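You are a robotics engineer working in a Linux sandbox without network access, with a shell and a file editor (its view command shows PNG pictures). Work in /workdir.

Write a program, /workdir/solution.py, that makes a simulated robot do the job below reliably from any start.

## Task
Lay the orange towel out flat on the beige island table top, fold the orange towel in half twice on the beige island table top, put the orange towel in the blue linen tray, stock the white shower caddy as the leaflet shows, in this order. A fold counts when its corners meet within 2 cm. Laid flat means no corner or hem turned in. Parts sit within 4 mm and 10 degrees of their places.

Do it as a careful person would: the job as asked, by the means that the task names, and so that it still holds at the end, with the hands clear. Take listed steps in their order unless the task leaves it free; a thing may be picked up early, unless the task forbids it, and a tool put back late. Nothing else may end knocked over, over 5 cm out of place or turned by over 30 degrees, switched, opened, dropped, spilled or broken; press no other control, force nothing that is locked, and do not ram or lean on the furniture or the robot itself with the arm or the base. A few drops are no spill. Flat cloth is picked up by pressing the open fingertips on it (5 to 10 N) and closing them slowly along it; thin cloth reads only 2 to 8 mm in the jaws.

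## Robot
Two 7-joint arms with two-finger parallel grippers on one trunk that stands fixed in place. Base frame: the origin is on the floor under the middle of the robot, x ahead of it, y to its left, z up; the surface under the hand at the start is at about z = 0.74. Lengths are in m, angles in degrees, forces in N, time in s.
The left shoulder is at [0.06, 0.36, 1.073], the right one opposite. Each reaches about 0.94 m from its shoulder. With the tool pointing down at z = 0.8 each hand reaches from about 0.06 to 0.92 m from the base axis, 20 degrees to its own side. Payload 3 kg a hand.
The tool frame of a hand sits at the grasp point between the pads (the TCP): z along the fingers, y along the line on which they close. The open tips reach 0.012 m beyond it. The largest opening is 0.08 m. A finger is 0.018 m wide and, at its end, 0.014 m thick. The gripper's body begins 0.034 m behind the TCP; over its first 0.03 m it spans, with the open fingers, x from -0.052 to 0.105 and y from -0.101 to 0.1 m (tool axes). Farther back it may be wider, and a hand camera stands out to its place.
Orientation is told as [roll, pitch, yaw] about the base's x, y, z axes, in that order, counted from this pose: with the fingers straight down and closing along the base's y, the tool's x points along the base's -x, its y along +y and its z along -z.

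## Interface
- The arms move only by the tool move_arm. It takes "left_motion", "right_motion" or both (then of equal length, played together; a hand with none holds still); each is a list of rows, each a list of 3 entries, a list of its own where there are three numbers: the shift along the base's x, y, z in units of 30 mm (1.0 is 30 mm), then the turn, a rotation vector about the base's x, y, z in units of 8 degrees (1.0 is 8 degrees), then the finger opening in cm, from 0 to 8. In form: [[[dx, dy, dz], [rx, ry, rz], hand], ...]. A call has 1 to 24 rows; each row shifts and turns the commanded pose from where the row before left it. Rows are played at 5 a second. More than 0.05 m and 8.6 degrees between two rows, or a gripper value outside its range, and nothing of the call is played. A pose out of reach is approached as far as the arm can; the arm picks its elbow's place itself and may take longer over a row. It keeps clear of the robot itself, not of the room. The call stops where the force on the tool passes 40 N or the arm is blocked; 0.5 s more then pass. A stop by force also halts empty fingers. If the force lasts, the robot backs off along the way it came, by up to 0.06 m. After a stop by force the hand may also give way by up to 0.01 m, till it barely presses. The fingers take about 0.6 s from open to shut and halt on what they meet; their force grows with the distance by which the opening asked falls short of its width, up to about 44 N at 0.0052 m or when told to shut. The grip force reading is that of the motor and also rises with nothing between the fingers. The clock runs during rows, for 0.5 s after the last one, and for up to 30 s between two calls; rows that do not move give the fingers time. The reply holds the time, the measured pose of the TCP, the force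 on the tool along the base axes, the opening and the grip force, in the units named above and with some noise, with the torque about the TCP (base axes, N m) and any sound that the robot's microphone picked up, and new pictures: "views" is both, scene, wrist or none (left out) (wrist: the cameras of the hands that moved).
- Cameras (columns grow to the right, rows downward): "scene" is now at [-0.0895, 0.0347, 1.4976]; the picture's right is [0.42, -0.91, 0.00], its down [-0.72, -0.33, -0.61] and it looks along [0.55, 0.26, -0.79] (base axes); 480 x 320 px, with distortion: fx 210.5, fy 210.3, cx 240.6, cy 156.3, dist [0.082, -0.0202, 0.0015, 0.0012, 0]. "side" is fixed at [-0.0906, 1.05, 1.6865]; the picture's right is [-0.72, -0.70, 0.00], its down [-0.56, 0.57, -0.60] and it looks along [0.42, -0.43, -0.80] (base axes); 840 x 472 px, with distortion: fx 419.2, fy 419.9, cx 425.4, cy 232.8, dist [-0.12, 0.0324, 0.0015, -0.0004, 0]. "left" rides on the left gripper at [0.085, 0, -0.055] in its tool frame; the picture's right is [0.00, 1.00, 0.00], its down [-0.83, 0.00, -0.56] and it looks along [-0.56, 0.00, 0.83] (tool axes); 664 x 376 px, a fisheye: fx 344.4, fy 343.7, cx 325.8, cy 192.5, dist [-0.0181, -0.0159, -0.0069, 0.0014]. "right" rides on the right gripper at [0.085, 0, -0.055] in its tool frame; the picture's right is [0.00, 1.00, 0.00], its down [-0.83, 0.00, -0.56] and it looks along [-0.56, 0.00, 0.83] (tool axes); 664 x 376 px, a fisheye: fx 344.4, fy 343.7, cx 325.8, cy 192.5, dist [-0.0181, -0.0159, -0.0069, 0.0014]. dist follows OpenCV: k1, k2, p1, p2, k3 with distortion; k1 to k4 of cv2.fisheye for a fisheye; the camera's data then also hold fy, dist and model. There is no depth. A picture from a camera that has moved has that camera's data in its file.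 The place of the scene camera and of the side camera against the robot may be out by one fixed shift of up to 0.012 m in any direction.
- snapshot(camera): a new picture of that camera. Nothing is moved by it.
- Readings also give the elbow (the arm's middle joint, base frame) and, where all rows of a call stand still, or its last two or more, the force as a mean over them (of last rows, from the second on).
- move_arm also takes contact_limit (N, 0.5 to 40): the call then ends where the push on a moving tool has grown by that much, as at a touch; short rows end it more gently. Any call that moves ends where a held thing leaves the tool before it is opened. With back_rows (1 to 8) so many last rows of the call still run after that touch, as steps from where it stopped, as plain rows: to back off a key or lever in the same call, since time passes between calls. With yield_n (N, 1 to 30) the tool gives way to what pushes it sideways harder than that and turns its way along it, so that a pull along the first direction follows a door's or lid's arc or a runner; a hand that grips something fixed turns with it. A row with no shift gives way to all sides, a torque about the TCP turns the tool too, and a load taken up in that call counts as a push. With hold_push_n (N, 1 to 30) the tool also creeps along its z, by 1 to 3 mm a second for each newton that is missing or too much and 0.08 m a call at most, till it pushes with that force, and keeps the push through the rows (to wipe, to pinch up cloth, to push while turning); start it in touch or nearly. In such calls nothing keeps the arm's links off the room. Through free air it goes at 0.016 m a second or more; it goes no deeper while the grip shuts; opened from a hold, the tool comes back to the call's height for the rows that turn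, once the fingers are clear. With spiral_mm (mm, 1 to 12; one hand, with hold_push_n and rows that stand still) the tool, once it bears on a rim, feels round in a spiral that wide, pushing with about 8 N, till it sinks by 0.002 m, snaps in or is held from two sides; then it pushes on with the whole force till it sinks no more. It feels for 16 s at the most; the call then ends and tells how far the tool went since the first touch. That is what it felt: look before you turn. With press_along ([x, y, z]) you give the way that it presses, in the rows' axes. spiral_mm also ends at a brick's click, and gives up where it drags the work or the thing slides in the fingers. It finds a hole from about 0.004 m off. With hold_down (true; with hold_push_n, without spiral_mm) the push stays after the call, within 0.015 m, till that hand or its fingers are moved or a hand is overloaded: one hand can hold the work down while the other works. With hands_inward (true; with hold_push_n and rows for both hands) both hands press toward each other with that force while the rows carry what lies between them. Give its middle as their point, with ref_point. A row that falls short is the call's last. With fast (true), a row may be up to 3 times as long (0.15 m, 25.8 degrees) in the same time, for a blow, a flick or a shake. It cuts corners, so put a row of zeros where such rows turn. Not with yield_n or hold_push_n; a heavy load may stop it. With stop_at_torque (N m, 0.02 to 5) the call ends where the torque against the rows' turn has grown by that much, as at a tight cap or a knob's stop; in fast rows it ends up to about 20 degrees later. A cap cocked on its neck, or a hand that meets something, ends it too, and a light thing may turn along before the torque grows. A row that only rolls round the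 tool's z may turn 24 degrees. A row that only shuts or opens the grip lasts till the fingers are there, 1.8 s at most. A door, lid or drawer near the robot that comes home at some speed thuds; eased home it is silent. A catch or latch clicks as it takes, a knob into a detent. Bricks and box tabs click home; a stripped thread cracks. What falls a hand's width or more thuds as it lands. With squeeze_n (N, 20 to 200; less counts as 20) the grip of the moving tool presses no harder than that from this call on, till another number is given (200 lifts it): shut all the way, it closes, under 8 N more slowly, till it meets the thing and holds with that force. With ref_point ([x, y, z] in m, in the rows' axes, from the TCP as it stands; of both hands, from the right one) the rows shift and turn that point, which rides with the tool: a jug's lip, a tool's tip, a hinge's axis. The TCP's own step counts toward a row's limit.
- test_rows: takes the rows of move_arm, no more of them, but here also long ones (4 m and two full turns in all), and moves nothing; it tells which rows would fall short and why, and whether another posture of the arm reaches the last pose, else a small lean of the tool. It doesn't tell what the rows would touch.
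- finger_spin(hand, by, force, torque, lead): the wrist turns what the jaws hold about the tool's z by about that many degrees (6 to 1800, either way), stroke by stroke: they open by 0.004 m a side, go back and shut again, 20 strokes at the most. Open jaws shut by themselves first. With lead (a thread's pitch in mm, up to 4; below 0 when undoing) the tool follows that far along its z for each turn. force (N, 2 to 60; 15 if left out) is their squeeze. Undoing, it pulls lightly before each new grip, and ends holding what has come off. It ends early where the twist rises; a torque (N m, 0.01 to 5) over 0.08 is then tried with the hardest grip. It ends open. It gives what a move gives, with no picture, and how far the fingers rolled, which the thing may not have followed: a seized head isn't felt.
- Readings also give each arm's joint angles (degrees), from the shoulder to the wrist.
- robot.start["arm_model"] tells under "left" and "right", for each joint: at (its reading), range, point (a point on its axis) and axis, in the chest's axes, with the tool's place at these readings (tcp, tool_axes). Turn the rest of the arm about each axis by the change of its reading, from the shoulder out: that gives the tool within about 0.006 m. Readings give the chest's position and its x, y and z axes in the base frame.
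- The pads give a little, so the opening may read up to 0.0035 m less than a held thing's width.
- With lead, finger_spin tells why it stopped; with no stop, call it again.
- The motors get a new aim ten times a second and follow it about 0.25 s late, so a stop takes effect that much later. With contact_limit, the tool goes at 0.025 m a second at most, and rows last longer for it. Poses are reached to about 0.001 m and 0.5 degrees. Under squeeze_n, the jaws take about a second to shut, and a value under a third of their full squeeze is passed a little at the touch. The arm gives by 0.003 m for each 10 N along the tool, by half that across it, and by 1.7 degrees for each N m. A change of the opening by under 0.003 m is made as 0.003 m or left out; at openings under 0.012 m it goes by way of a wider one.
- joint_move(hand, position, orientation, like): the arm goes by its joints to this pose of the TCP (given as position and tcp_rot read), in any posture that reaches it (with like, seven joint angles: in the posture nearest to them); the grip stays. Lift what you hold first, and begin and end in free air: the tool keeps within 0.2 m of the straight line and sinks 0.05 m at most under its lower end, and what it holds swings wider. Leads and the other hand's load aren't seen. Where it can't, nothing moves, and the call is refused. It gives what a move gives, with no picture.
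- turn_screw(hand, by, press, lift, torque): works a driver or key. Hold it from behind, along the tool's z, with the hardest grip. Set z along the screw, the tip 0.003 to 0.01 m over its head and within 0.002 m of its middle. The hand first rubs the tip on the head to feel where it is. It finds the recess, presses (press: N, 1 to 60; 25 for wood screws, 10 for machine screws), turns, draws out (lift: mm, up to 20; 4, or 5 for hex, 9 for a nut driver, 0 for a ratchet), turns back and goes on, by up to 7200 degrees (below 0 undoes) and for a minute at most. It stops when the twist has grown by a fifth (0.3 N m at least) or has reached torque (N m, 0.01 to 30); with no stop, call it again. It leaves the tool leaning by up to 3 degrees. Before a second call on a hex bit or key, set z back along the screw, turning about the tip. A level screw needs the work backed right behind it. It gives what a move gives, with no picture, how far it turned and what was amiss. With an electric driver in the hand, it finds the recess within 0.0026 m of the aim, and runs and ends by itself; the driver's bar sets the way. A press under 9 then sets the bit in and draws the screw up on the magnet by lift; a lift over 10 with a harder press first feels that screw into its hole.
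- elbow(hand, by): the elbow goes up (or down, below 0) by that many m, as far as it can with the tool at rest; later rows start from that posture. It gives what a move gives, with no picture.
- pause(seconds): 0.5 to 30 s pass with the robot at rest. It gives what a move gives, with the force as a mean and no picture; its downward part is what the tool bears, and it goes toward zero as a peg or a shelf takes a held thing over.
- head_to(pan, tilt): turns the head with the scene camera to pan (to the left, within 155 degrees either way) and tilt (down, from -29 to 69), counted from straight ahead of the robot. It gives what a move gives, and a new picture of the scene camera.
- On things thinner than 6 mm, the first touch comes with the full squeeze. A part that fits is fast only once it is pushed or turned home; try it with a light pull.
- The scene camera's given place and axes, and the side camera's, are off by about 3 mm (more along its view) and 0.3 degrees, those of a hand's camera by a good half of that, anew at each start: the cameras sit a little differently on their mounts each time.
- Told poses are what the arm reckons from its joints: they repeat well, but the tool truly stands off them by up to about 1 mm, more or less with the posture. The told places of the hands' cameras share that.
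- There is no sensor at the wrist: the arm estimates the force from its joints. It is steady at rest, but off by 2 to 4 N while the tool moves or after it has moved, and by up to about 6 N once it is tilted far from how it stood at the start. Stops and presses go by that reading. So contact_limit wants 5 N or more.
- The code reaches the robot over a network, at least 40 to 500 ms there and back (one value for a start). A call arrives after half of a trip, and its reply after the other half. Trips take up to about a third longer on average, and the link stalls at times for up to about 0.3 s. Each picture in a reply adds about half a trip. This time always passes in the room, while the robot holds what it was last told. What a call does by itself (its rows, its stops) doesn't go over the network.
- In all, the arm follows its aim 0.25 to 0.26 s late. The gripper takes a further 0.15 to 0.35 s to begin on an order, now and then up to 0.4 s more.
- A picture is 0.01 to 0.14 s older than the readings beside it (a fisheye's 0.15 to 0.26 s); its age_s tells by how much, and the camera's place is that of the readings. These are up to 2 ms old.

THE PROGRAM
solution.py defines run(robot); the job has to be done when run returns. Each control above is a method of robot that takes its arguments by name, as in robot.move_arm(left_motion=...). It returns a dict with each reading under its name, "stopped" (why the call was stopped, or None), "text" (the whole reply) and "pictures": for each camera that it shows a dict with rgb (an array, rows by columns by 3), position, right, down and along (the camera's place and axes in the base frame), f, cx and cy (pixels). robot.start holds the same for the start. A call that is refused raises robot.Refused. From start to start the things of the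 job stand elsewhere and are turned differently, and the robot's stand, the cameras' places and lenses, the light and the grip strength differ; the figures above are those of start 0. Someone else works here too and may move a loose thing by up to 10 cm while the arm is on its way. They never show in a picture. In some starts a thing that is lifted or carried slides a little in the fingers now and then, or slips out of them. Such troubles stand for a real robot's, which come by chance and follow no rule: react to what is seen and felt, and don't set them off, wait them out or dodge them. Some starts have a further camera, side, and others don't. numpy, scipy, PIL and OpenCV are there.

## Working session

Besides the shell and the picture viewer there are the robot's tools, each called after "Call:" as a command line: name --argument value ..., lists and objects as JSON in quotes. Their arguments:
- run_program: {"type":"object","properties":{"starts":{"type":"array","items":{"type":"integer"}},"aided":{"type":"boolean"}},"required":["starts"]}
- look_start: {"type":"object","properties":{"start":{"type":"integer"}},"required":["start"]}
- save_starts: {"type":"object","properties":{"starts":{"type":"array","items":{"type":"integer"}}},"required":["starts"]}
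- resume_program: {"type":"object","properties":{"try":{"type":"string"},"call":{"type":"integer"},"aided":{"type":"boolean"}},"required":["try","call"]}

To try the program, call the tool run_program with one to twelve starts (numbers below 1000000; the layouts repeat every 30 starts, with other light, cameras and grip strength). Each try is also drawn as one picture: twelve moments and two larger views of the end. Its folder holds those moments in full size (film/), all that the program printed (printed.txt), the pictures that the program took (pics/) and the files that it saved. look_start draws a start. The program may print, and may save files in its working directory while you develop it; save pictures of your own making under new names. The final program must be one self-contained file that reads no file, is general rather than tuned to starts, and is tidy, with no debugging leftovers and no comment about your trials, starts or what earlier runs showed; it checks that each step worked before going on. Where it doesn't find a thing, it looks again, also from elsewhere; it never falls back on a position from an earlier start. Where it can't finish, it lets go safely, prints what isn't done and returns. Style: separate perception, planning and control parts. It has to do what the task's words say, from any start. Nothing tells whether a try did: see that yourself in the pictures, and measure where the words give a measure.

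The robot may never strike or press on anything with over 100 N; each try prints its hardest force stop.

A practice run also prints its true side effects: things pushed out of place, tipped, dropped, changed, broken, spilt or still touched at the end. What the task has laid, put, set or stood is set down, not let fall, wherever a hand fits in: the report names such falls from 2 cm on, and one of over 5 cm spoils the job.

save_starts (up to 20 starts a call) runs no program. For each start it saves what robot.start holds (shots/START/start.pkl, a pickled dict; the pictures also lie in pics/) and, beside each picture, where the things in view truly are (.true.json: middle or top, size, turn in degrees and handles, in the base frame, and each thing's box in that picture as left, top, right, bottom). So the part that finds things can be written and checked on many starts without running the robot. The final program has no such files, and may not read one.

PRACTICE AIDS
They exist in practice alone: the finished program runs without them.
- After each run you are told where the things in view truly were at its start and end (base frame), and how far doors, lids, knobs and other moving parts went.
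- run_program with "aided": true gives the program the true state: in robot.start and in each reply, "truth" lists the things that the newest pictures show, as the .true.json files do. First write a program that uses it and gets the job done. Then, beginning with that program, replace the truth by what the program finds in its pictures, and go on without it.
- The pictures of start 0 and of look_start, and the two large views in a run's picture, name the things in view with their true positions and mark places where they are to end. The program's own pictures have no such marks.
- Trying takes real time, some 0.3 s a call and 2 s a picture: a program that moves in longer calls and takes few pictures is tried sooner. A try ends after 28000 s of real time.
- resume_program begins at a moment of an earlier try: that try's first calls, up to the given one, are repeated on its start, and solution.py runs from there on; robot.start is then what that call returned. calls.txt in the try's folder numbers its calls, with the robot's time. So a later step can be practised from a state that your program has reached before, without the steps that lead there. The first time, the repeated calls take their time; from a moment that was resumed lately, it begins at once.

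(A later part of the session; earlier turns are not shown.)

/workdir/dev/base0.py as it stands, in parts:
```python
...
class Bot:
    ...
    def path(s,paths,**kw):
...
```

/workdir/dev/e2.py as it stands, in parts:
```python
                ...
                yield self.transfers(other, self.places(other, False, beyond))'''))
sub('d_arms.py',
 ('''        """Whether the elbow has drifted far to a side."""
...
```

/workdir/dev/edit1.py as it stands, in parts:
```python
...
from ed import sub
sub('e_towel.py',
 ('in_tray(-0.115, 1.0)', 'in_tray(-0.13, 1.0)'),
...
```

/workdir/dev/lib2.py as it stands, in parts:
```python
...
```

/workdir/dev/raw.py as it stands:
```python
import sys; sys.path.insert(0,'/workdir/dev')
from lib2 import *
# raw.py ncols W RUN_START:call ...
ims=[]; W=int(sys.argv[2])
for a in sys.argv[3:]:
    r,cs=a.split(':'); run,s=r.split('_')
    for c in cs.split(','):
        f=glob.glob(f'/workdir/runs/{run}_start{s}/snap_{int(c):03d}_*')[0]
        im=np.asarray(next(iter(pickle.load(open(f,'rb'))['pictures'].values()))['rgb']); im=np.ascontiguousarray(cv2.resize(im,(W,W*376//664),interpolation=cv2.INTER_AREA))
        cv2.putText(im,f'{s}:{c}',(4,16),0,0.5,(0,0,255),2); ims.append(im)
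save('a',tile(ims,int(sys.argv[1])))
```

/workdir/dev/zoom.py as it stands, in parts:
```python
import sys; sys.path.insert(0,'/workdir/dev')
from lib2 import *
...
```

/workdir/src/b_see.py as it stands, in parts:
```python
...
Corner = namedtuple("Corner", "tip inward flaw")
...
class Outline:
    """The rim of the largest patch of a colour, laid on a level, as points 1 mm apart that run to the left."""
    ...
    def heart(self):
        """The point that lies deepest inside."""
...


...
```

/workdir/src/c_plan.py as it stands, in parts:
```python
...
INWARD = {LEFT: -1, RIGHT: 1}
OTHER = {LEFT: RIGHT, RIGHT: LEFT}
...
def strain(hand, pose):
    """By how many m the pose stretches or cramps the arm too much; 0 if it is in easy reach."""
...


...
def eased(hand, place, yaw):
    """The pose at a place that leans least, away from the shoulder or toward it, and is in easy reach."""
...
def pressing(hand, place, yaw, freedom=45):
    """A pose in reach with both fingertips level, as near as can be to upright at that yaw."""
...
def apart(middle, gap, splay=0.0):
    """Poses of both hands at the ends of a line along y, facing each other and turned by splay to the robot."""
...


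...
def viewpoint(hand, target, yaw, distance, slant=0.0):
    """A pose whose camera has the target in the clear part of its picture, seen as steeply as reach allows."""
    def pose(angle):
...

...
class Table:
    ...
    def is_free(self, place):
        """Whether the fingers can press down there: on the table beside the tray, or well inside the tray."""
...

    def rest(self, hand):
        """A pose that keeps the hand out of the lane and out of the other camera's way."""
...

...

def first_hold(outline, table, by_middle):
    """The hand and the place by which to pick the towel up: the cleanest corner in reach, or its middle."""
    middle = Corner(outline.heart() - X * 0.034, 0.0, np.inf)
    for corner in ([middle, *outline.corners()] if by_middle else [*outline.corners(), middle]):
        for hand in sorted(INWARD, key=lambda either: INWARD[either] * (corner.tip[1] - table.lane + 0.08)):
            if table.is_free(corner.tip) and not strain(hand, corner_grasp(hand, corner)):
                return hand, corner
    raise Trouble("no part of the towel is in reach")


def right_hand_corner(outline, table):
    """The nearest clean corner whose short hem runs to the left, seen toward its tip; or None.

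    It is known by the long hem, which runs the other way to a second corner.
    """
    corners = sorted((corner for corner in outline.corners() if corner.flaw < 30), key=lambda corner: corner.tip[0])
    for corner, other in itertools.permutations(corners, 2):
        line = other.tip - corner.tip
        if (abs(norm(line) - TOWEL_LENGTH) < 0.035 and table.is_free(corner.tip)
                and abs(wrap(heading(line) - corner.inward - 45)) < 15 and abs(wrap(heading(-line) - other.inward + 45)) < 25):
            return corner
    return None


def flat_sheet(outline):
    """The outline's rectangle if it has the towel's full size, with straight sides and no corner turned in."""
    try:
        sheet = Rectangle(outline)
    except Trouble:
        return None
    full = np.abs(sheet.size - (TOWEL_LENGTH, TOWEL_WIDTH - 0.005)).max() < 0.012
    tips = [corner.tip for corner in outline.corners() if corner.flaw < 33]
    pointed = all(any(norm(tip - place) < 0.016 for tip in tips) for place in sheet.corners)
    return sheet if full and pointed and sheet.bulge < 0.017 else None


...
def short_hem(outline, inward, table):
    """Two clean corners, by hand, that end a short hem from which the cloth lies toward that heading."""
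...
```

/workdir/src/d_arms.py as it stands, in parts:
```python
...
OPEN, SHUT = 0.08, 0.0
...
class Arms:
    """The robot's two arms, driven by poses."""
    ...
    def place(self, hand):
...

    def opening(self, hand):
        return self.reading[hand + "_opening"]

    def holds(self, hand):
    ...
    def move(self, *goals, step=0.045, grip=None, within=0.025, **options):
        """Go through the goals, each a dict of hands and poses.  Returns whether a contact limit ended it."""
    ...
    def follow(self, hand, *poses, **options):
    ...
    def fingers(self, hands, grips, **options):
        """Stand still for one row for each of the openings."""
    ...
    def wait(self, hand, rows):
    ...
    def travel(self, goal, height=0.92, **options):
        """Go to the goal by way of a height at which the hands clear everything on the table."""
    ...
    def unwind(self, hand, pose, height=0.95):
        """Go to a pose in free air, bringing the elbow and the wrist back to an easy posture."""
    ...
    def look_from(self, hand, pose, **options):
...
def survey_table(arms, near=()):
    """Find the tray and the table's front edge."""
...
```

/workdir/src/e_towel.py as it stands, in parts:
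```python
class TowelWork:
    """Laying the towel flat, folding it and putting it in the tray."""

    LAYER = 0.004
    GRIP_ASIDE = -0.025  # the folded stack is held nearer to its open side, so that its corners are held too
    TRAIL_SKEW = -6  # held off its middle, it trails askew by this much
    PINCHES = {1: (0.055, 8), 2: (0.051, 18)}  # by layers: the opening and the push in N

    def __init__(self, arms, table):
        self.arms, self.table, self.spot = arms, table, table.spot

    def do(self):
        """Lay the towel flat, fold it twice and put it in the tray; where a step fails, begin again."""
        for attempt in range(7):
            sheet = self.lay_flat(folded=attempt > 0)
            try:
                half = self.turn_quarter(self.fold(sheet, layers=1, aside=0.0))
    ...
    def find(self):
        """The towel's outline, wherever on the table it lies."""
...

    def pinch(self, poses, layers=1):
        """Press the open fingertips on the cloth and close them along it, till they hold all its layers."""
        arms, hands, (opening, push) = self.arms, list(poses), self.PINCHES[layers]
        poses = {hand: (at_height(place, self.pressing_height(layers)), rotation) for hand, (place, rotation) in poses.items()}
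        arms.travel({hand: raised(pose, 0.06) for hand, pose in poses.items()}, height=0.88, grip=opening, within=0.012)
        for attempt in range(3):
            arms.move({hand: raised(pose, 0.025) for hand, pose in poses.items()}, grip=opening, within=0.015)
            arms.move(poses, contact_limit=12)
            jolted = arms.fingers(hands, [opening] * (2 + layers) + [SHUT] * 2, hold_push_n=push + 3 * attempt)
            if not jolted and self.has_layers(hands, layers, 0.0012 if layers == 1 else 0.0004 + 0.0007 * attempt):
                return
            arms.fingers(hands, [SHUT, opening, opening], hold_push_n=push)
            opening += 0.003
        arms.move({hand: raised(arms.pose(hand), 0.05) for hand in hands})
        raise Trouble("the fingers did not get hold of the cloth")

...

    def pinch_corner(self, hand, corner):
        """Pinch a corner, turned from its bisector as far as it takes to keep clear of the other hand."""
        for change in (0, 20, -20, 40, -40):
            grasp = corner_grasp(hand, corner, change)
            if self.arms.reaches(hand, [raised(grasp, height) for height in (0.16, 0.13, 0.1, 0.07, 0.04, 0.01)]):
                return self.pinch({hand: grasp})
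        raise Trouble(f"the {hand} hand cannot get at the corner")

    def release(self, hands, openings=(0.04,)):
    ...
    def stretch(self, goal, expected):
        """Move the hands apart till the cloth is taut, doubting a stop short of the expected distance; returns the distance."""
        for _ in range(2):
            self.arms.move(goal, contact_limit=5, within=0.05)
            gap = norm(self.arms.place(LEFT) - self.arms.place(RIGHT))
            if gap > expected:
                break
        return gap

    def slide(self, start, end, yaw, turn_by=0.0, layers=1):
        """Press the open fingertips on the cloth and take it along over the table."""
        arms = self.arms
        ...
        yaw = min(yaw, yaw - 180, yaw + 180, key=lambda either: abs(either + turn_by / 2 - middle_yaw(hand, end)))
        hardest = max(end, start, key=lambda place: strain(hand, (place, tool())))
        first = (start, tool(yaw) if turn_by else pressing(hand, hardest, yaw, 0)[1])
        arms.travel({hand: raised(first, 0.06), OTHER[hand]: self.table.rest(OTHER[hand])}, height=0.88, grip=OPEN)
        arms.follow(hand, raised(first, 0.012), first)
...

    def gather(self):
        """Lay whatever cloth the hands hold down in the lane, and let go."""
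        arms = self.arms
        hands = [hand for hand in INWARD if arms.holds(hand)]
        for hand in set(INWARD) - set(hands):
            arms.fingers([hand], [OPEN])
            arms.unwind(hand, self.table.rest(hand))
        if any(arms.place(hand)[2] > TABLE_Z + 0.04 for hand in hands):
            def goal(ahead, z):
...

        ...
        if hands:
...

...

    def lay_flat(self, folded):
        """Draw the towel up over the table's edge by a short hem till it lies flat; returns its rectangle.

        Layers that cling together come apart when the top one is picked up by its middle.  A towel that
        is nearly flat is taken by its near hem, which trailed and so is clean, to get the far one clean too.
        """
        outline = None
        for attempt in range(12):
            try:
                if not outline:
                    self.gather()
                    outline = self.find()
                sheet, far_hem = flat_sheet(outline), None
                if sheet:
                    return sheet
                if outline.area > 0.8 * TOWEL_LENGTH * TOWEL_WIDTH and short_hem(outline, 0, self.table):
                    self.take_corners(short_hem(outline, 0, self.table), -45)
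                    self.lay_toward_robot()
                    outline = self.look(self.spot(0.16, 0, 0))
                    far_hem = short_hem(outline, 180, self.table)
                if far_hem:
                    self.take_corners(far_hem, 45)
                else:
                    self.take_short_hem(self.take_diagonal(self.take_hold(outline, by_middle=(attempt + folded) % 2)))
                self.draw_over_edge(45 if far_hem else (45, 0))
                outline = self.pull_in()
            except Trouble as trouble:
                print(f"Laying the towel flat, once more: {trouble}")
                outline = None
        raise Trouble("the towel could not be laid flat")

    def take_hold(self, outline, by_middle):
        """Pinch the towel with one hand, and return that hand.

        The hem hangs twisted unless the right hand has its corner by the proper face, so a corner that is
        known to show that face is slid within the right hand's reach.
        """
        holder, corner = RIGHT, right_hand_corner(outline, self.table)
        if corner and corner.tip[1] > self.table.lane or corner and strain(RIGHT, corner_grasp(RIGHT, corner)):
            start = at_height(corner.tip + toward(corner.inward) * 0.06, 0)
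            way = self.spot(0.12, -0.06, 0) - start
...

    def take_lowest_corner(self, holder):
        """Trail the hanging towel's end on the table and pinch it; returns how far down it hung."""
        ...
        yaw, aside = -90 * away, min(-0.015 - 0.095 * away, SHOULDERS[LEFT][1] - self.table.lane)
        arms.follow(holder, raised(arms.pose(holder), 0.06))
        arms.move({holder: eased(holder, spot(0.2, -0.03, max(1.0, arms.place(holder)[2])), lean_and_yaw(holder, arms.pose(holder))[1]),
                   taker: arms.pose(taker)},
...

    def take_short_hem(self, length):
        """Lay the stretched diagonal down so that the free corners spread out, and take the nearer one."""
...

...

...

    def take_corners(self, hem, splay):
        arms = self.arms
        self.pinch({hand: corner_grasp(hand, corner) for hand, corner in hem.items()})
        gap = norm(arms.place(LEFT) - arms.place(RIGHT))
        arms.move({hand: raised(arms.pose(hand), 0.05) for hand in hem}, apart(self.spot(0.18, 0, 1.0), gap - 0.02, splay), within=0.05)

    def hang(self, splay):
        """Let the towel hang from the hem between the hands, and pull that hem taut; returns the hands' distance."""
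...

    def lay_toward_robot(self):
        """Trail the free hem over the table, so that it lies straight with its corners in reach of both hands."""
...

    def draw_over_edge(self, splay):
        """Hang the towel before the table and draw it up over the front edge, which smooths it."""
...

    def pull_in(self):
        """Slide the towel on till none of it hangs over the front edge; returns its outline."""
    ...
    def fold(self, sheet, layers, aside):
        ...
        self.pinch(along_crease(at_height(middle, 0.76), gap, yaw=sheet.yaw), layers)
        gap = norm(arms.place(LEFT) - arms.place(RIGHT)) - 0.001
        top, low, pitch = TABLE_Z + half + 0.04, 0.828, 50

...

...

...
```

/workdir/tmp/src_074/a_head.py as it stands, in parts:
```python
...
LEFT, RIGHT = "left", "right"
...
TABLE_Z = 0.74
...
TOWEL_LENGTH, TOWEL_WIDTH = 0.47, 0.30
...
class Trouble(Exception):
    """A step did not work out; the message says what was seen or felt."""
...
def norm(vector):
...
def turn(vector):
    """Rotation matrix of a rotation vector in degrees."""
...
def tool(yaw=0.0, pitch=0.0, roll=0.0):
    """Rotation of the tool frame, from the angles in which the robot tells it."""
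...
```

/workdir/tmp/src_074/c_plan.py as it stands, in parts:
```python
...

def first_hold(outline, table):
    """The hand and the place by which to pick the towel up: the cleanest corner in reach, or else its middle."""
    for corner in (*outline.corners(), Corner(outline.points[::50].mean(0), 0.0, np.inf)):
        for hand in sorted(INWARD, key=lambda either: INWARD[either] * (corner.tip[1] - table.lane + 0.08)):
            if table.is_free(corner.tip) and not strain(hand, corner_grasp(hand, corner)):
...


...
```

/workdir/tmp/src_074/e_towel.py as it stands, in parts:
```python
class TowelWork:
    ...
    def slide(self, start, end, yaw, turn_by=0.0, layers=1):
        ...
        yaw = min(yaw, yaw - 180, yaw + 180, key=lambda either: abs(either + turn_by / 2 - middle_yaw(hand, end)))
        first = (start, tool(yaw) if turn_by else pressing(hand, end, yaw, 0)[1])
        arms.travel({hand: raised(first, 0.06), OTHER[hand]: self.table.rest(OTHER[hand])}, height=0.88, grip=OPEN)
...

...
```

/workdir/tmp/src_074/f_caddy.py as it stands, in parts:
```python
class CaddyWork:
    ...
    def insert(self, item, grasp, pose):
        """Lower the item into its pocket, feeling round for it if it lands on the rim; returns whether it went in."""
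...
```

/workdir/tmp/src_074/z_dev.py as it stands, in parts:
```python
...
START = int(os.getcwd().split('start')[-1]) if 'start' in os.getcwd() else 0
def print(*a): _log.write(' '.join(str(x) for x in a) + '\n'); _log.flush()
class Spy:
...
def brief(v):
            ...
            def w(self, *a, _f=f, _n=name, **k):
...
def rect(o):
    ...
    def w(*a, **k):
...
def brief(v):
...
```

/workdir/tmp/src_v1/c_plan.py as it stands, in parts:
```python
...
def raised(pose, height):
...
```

```bash
cd /workdir; for s in 300 320 322 327; do ls runs/075_start$s | grep -E 'lowest|short_hem' | cut -c6-8 | tr '\n' ' '; echo; done; python dev/raw.py 3 500 075_300:134,138,153 075_320:125,129,144 075_322:167,171,186 075_327:099,103,118 075_327:027,031,046 2>&1 | tail -1
```

```text
026 030 053 057 070 074 089 133 137 152 233 237 
026 030 045 125 129 144 
027 031 044 048 064 083 087 104 108 123 167 171 186 205 209 222 226 
027 031 046 099 103 118 137 141 154 158 174 193 197 221 225 238 
IndexError: list index out of range
```

```bash
cd /workdir; python dev/raw.py 3 500 075_300:133,137,152 075_320:125,129,144 075_322:167,171,186 075_327:099,103,118 075_327:027,031,046 2>&1 | tail -1
```

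```text
(no output)
```

View /workdir/tmp/a.png

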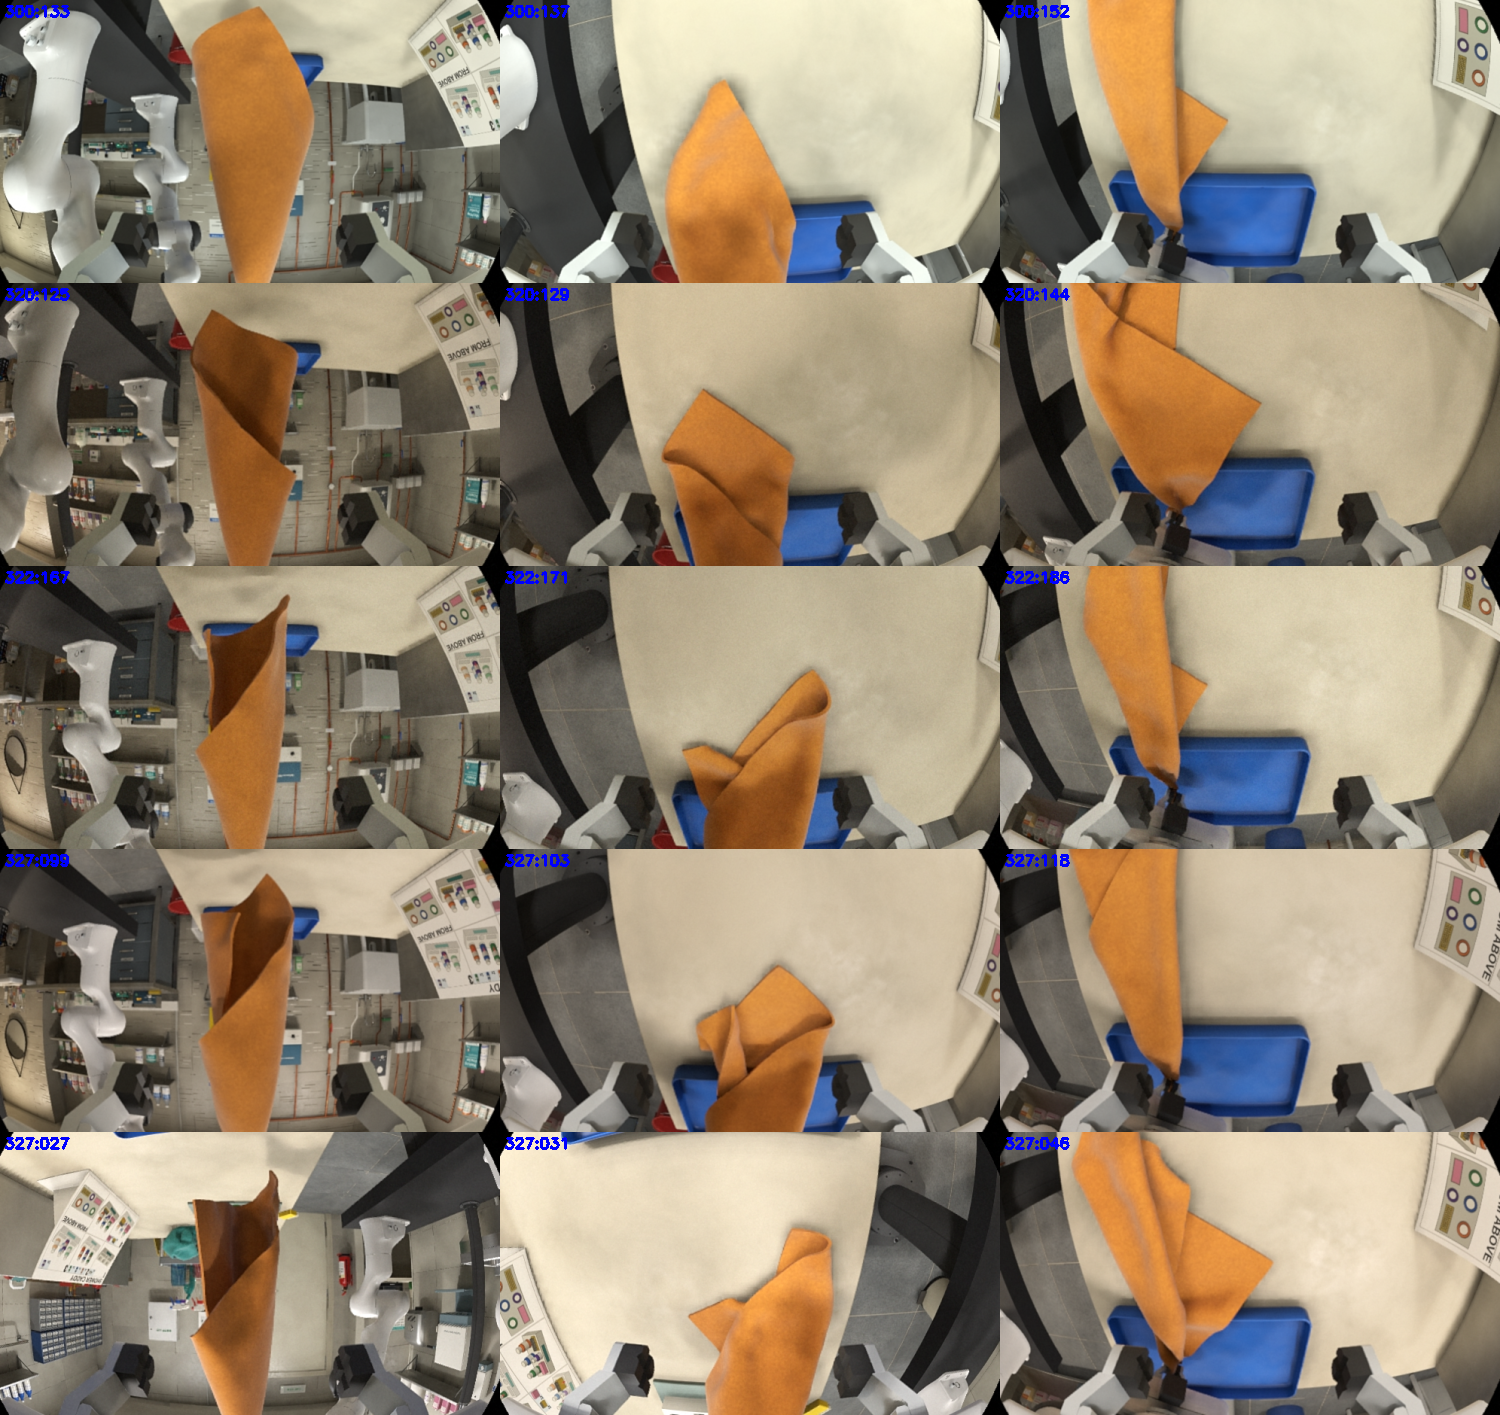

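```bash
cd /workdir; cat > /tmp/e3.py <<'E'
import sys; sys.path.insert(0,'/workdir/dev'); from ed import sub
sub('c_plan.py',
 (('def first_hold(','        for hand in sorted(INWARD, key=lambda either: INWARD'), '''def first_hold(outline, table):
    """The hand and the place by which to pick the towel up: the cleanest corner in reach, or else its middle."""
    for corner in (*outline.corners(), Corner(outline.heart() - X * 0.034, 0.0, np.inf)):
'''),
 (('def right_hand_corner','def flat_sheet'),'''def top_corner(outline, table):
    """The corner of a folded towel's top layer, which lies a little inside its near right corner; or None."""
    corners = [corner for corner in outline.corners() if abs(corner.inward - 45) < 30 and table.is_free(corner.tip)]
    corner = min(corners, key=lambda each: each.tip[0] + each.tip[1], default=None)
    return corner and corner._replace(tip=corner.tip + turn(corner.inward * Z) @ (0.022, -0.007, 0))


'''))
sub('e_towel.py',
 ('''    PINCHES = {1: (0.055, 8), 2: (0.051, 18)}  # by layers: the opening and the push in N
''','''    PINCHES = {1: (0.055, 8), 2: (0.051, 18)}  # by layers: the opening and the push in N
    GENTLE = (0.048, 5)  # takes only the top layer of several
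'''),
 ('def pinch(self, poses, layers=1):','def pinch(self, poses, layers=1, gently=False):'),
 ('list(poses), self.PINCHES[layers]','list(poses), self.GENTLE if gently else self.PINCHES[layers]'),
 ('def pinch_corner(self, hand, corner):','def pinch_corner(self, hand, corner, gently=False):'),
 ('return self.pinch({hand: grasp})','return self.pinch({hand: grasp}, gently=gently)'),
 ('''        hands = [hand for hand in INWARD if arms.holds(hand)]
        for hand in set(INWARD) - set(hands):
            arms.fingers([hand], [OPEN])
            arms.unwind(hand, self.table.rest(hand))
''','''        hands = [hand for hand in INWARD if arms.holds(hand)][:1 if arms.gap() < 0.19 else 2]
        for hand in INWARD:
            if hand not in hands:
                arms.fingers([hand], [OPEN])
                arms.unwind(hand, self.table.rest(hand))
'''),
 ('''            gap = norm(self.arms.place(LEFT) - self.arms.place(RIGHT))
            if gap > expected:
                break
        return gap
''','''            if self.arms.gap() > expected:
                break
        return self.arms.gap()
'''),
 ('''        gap = norm(arms.place(LEFT) - arms.place(RIGHT))
        arms.move({hand: raised(arms.pose(hand), 0.05) for hand in hem}, apart(self.spot(0.18, 0, 1.0), gap - 0.02, splay), within=0.05)''',
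 '''        arms.move({hand: raised(arms.pose(hand), 0.05) for hand in hem},
                  apart(self.spot(0.18, 0, 1.0), arms.gap() - 0.02, splay), within=0.05)'''),
 ('gap = norm(arms.place(LEFT) - arms.place(RIGHT)) - 0.001','gap = arms.gap() - 0.001'),
 ('''        hardest = max(end, start, key=lambda place: strain(hand, (place, tool())))
        first = (start, tool(yaw) if turn_by else pressing(hand, hardest, yaw, 0)[1])''','''        first = (start, tool(yaw) if turn_by else pressing(hand, end, yaw, 0)[1])'''),
 (('    def lay_flat(self','    def take_lowest_corner'), '''    def lay_flat(self, folded):
        """Draw the towel up over the table's edge by a short hem till it lies flat; returns its rectangle.

        A hem that is held by the face away from the robot cannot be drawn.  The towel is then trailed
        toward the robot, which lays out the other hem, clean and ready to be taken.
        """
        outline = None
        for attempt in range(14):
            try:
                if not outline:
                    self.gather()
                    outline = self.find()
                sheet, near_hem = flat_sheet(outline), short_hem(outline, 0, self.table)
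                if sheet:
                    return sheet
                if near_hem and outline.area > 0.8 * TOWEL_LENGTH * TOWEL_WIDTH:
                    splay = self.take_corners(near_hem, -45)
                else:
                    splay = self.take_short_hem(self.take_diagonal(self.take_hold(outline, folded and attempt == 0)))
                if min(splay) < 0:
                    splay = self.take_corners(self.lay_toward_robot(splay), 45)
                self.draw_over_edge(splay)
                outline = self.pull_in()
            except Trouble as trouble:
                print(f"Laying the towel flat, once more: {trouble}")
                outline = None
        raise Trouble("the towel could not be laid flat")

    def take_hold(self, outline, folded):
        """Pinch the towel by a corner with one hand; returns that hand."""
        top = folded and top_corner(outline, self.table)
        holder, corner = (RIGHT, top) if top else first_hold(outline, self.table)
        self.arms.travel({OTHER[holder]: self.table.rest(OTHER[holder])})
        self.pinch_corner(holder, corner, gently=bool(top))
        return holder

    def take_diagonal(self, holder):
        """Pass the towel from hand to hand by its lowest corner, till they hold a diagonal; returns its length."""
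        arms = self.arms
        for _ in range(4):
            length = self.take_lowest_corner(holder)
            arms.move({hand: raised(arms.pose(hand), 0.04 if hand == holder else 0.12) for hand in INWARD}, within=0.1)
            if length > 0.48:
                return length
            if arms.gap() > 0.17:
                arms.move(apart(self.spot(0.16, -0.05 * INWARD[holder], 1.27), 0.2), within=0.05)
            arms.fingers([holder], [OPEN] * 2)
            arms.follow(holder, (arms.place(holder) - Y * INWARD[holder] * 0.06, arms.pose(holder)[1]), self.table.rest(holder), within=0.1)
            holder = OTHER[holder]
        raise Trouble("the towel does not come to hang by a corner")

'''),
 ('''        arms.follow(holder, raised(arms.pose(holder), 0.06))
''','''        if arms.place(holder)[2] < 1.0:
            arms.follow(holder, raised(arms.pose(holder), 0.06))
'''),
 (('    def take_short_hem','    def take_corners'), '''    def flap_side(self):
        return 1

    def take_short_hem(self, length):
        """Lay the stretched diagonal down with the corner next to the right hand's on top, and take that one.

        Returns by how much the hands are to be turned to the robot.
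        """
        arms, spot = self.arms, self.spot

        def diagonal(ahead, z, size, aside=-0.27, yaw=90):
            end = spot(ahead, aside, z)
            return {RIGHT: eased(RIGHT, end, yaw), LEFT: eased(LEFT, end + turn(20 * X) @ Y * size, -90)}

        arms.move(diagonal(0.30, 1.03, length - 0.08, -0.25))
        size = self.stretch(diagonal(0.30, 1.02, length + 0.06, -0.32), 0.49) - 0.02
        if size < 0.45:
            raise Trouble("the hands do not hold the two ends of a diagonal")
        side = self.flap_side()
        base = 0.25 + 0.02 * side
        arms.move(diagonal(base + 0.12 * side, 0.97 + 0.05 * (side < 0), size), diagonal(base + 0.11 * side, 0.92, size),
                  diagonal(base + 0.01 * side, 0.81, size), diagonal(base - 0.12 * side, 0.80, size, yaw=90 - 30 * side),
                  step=0.03, within=0.05)
        held = arms.place(RIGHT)
        arms.follow(LEFT, eased(LEFT, spot(base - 0.15 * side, 0.18, 0.90), -90), eased(LEFT, spot(base - 0.17 * side, 0.15, 0.84), -90))
        self.release([LEFT], [0.06])
        view = arms.look_from(LEFT, viewpoint(LEFT, spot(base, -0.05, TABLE_Z), -90, 0.34, 20), grip=OPEN)
        flaps = [corner for corner in Outline(view, "orange", TABLE_Z + 0.004).corners() if self.table.is_free(corner.tip)
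                 and (corner.tip - held)[0] * side > 0.07 and abs(norm((corner.tip - held)[:2]) - 0.25) < 0.055]
        if not flaps:
            raise Trouble("the corner next to the held one does not show")
        self.pinch_corner(LEFT, max(flaps, key=lambda corner: corner.tip[0] * side - 0.002 * corner.flaw))
        arms.move({LEFT: raised(arms.pose(LEFT), 0.05), RIGHT: (held + Z * 0.05, turn(12 * X) @ arms.pose(RIGHT)[1])},
                  apart(spot(0.22, -0.14, 0.95), 0.22, 25 * side), apart(spot(0.2, -0.09, 1.1), 0.19, 30 * side), within=0.05)
        return 45 * side, 0

'''),
 ('''arms.gap() - 0.02, splay), within=0.05)
''','''arms.gap() - 0.02, splay), within=0.05)
        return splay, splay
'''),
 (('    def lay_toward_robot','    def draw_over_edge'), '''    def lay_toward_robot(self, splay):
        """Trail the free hem over the table, so that it lies straight and in reach of both hands; returns its corners."""
        splay = np.maximum(splay, -30)
        gap = self.hang(splay)
        self.arms.move(apart(self.spot(0.42, 0, 1.23), gap, splay), within=0.1)
        self.arms.move(*(apart(self.spot(ahead, 0, z), gap, splay) for ahead, z in
                         ((0.34, 1.185), (0.12, 1.12), (0.04, 1.0), (0.03, 0.88), (0.06, 0.79))), step=0.03, within=0.05)
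        self.release(list(INWARD))
        hem = short_hem(self.look(self.spot(0.16, 0, 0)), 180, self.table)
        if not hem:
            raise Trouble("the far hem does not lie straight")
        return hem

'''))
sub('d_arms.py',('    def opening(self, hand):','''    def gap(self):
        return norm(self.place(LEFT) - self.place(RIGHT))

    def opening(self, hand):'''))
E
python /tmp/e3.py; cat > dev/x7.py <<'E'
_look = TowelWork.look
def look(self, *a, **k):
    o = _look(self, *a, **k); rect(o); print('CORNERS', [(c.tip[:2].round(3).tolist(), round(c.inward), round(c.flaw)) for c in o.corners()]); return o
TowelWork.look = look
_mv = Arms.move
def mv(self, *a, **k):
    if SPY[0].last['time'] > 380: raise RuntimeError('enough')
    return _mv(self, *a, **k)
Arms.move = mv
rng = np.random.default_rng(START)
def fs(self):
    SPY[0].tag='flap'
    self.arms.wait(RIGHT, 3); self.arms.look(RIGHT)
    c = np.array(SPY[0].truth['orange towel']['own_corners']); r = self.arms.place(RIGHT); l = self.arms.place(LEFT)
    i = norm(c - r).argmin(); p, q = sorted((c[(i+1)%4], c[(i+3)%4]), key=lambda x: norm(x - r))
    print('FLAP', (p - r).round(3), (q - l).round(3))
    SPY[0].tag='take_short_hem'
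    return 1 if p[0] > r[0] else -1
TowelWork.flap_side = fs
_fh = first_hold; N=[0]
def first_hold(outline, table):
    N[0]+=1
    if N[0]==1 and START%30 not in (22,27):
        cs = outline.corners(); k = 1 + START % 3; outline.corners = lambda: cs[k:] + cs[:k]
    return _fh(outline, table)
def trial(robot):
    arms = Arms(robot); table = survey_table(arms); print(brief(table)); w = TowelWork(arms, table)
    while True:
        s = w.lay_flat(False); print('FLAT', SPY[0].last['time'])
        w.pinch_corner(LEFT, Corner(s.middle + (rng.uniform(-0.1,0.2), rng.uniform(-0.1,0.1), 0), rng.uniform(-150,-30), 0))
        arms.follow(LEFT, raised(arms.pose(LEFT), 0.1))
E
./mk.sh x7; python dev/undef.py
```

```text
2278 solution.py
unused ['run', 'trial']
```

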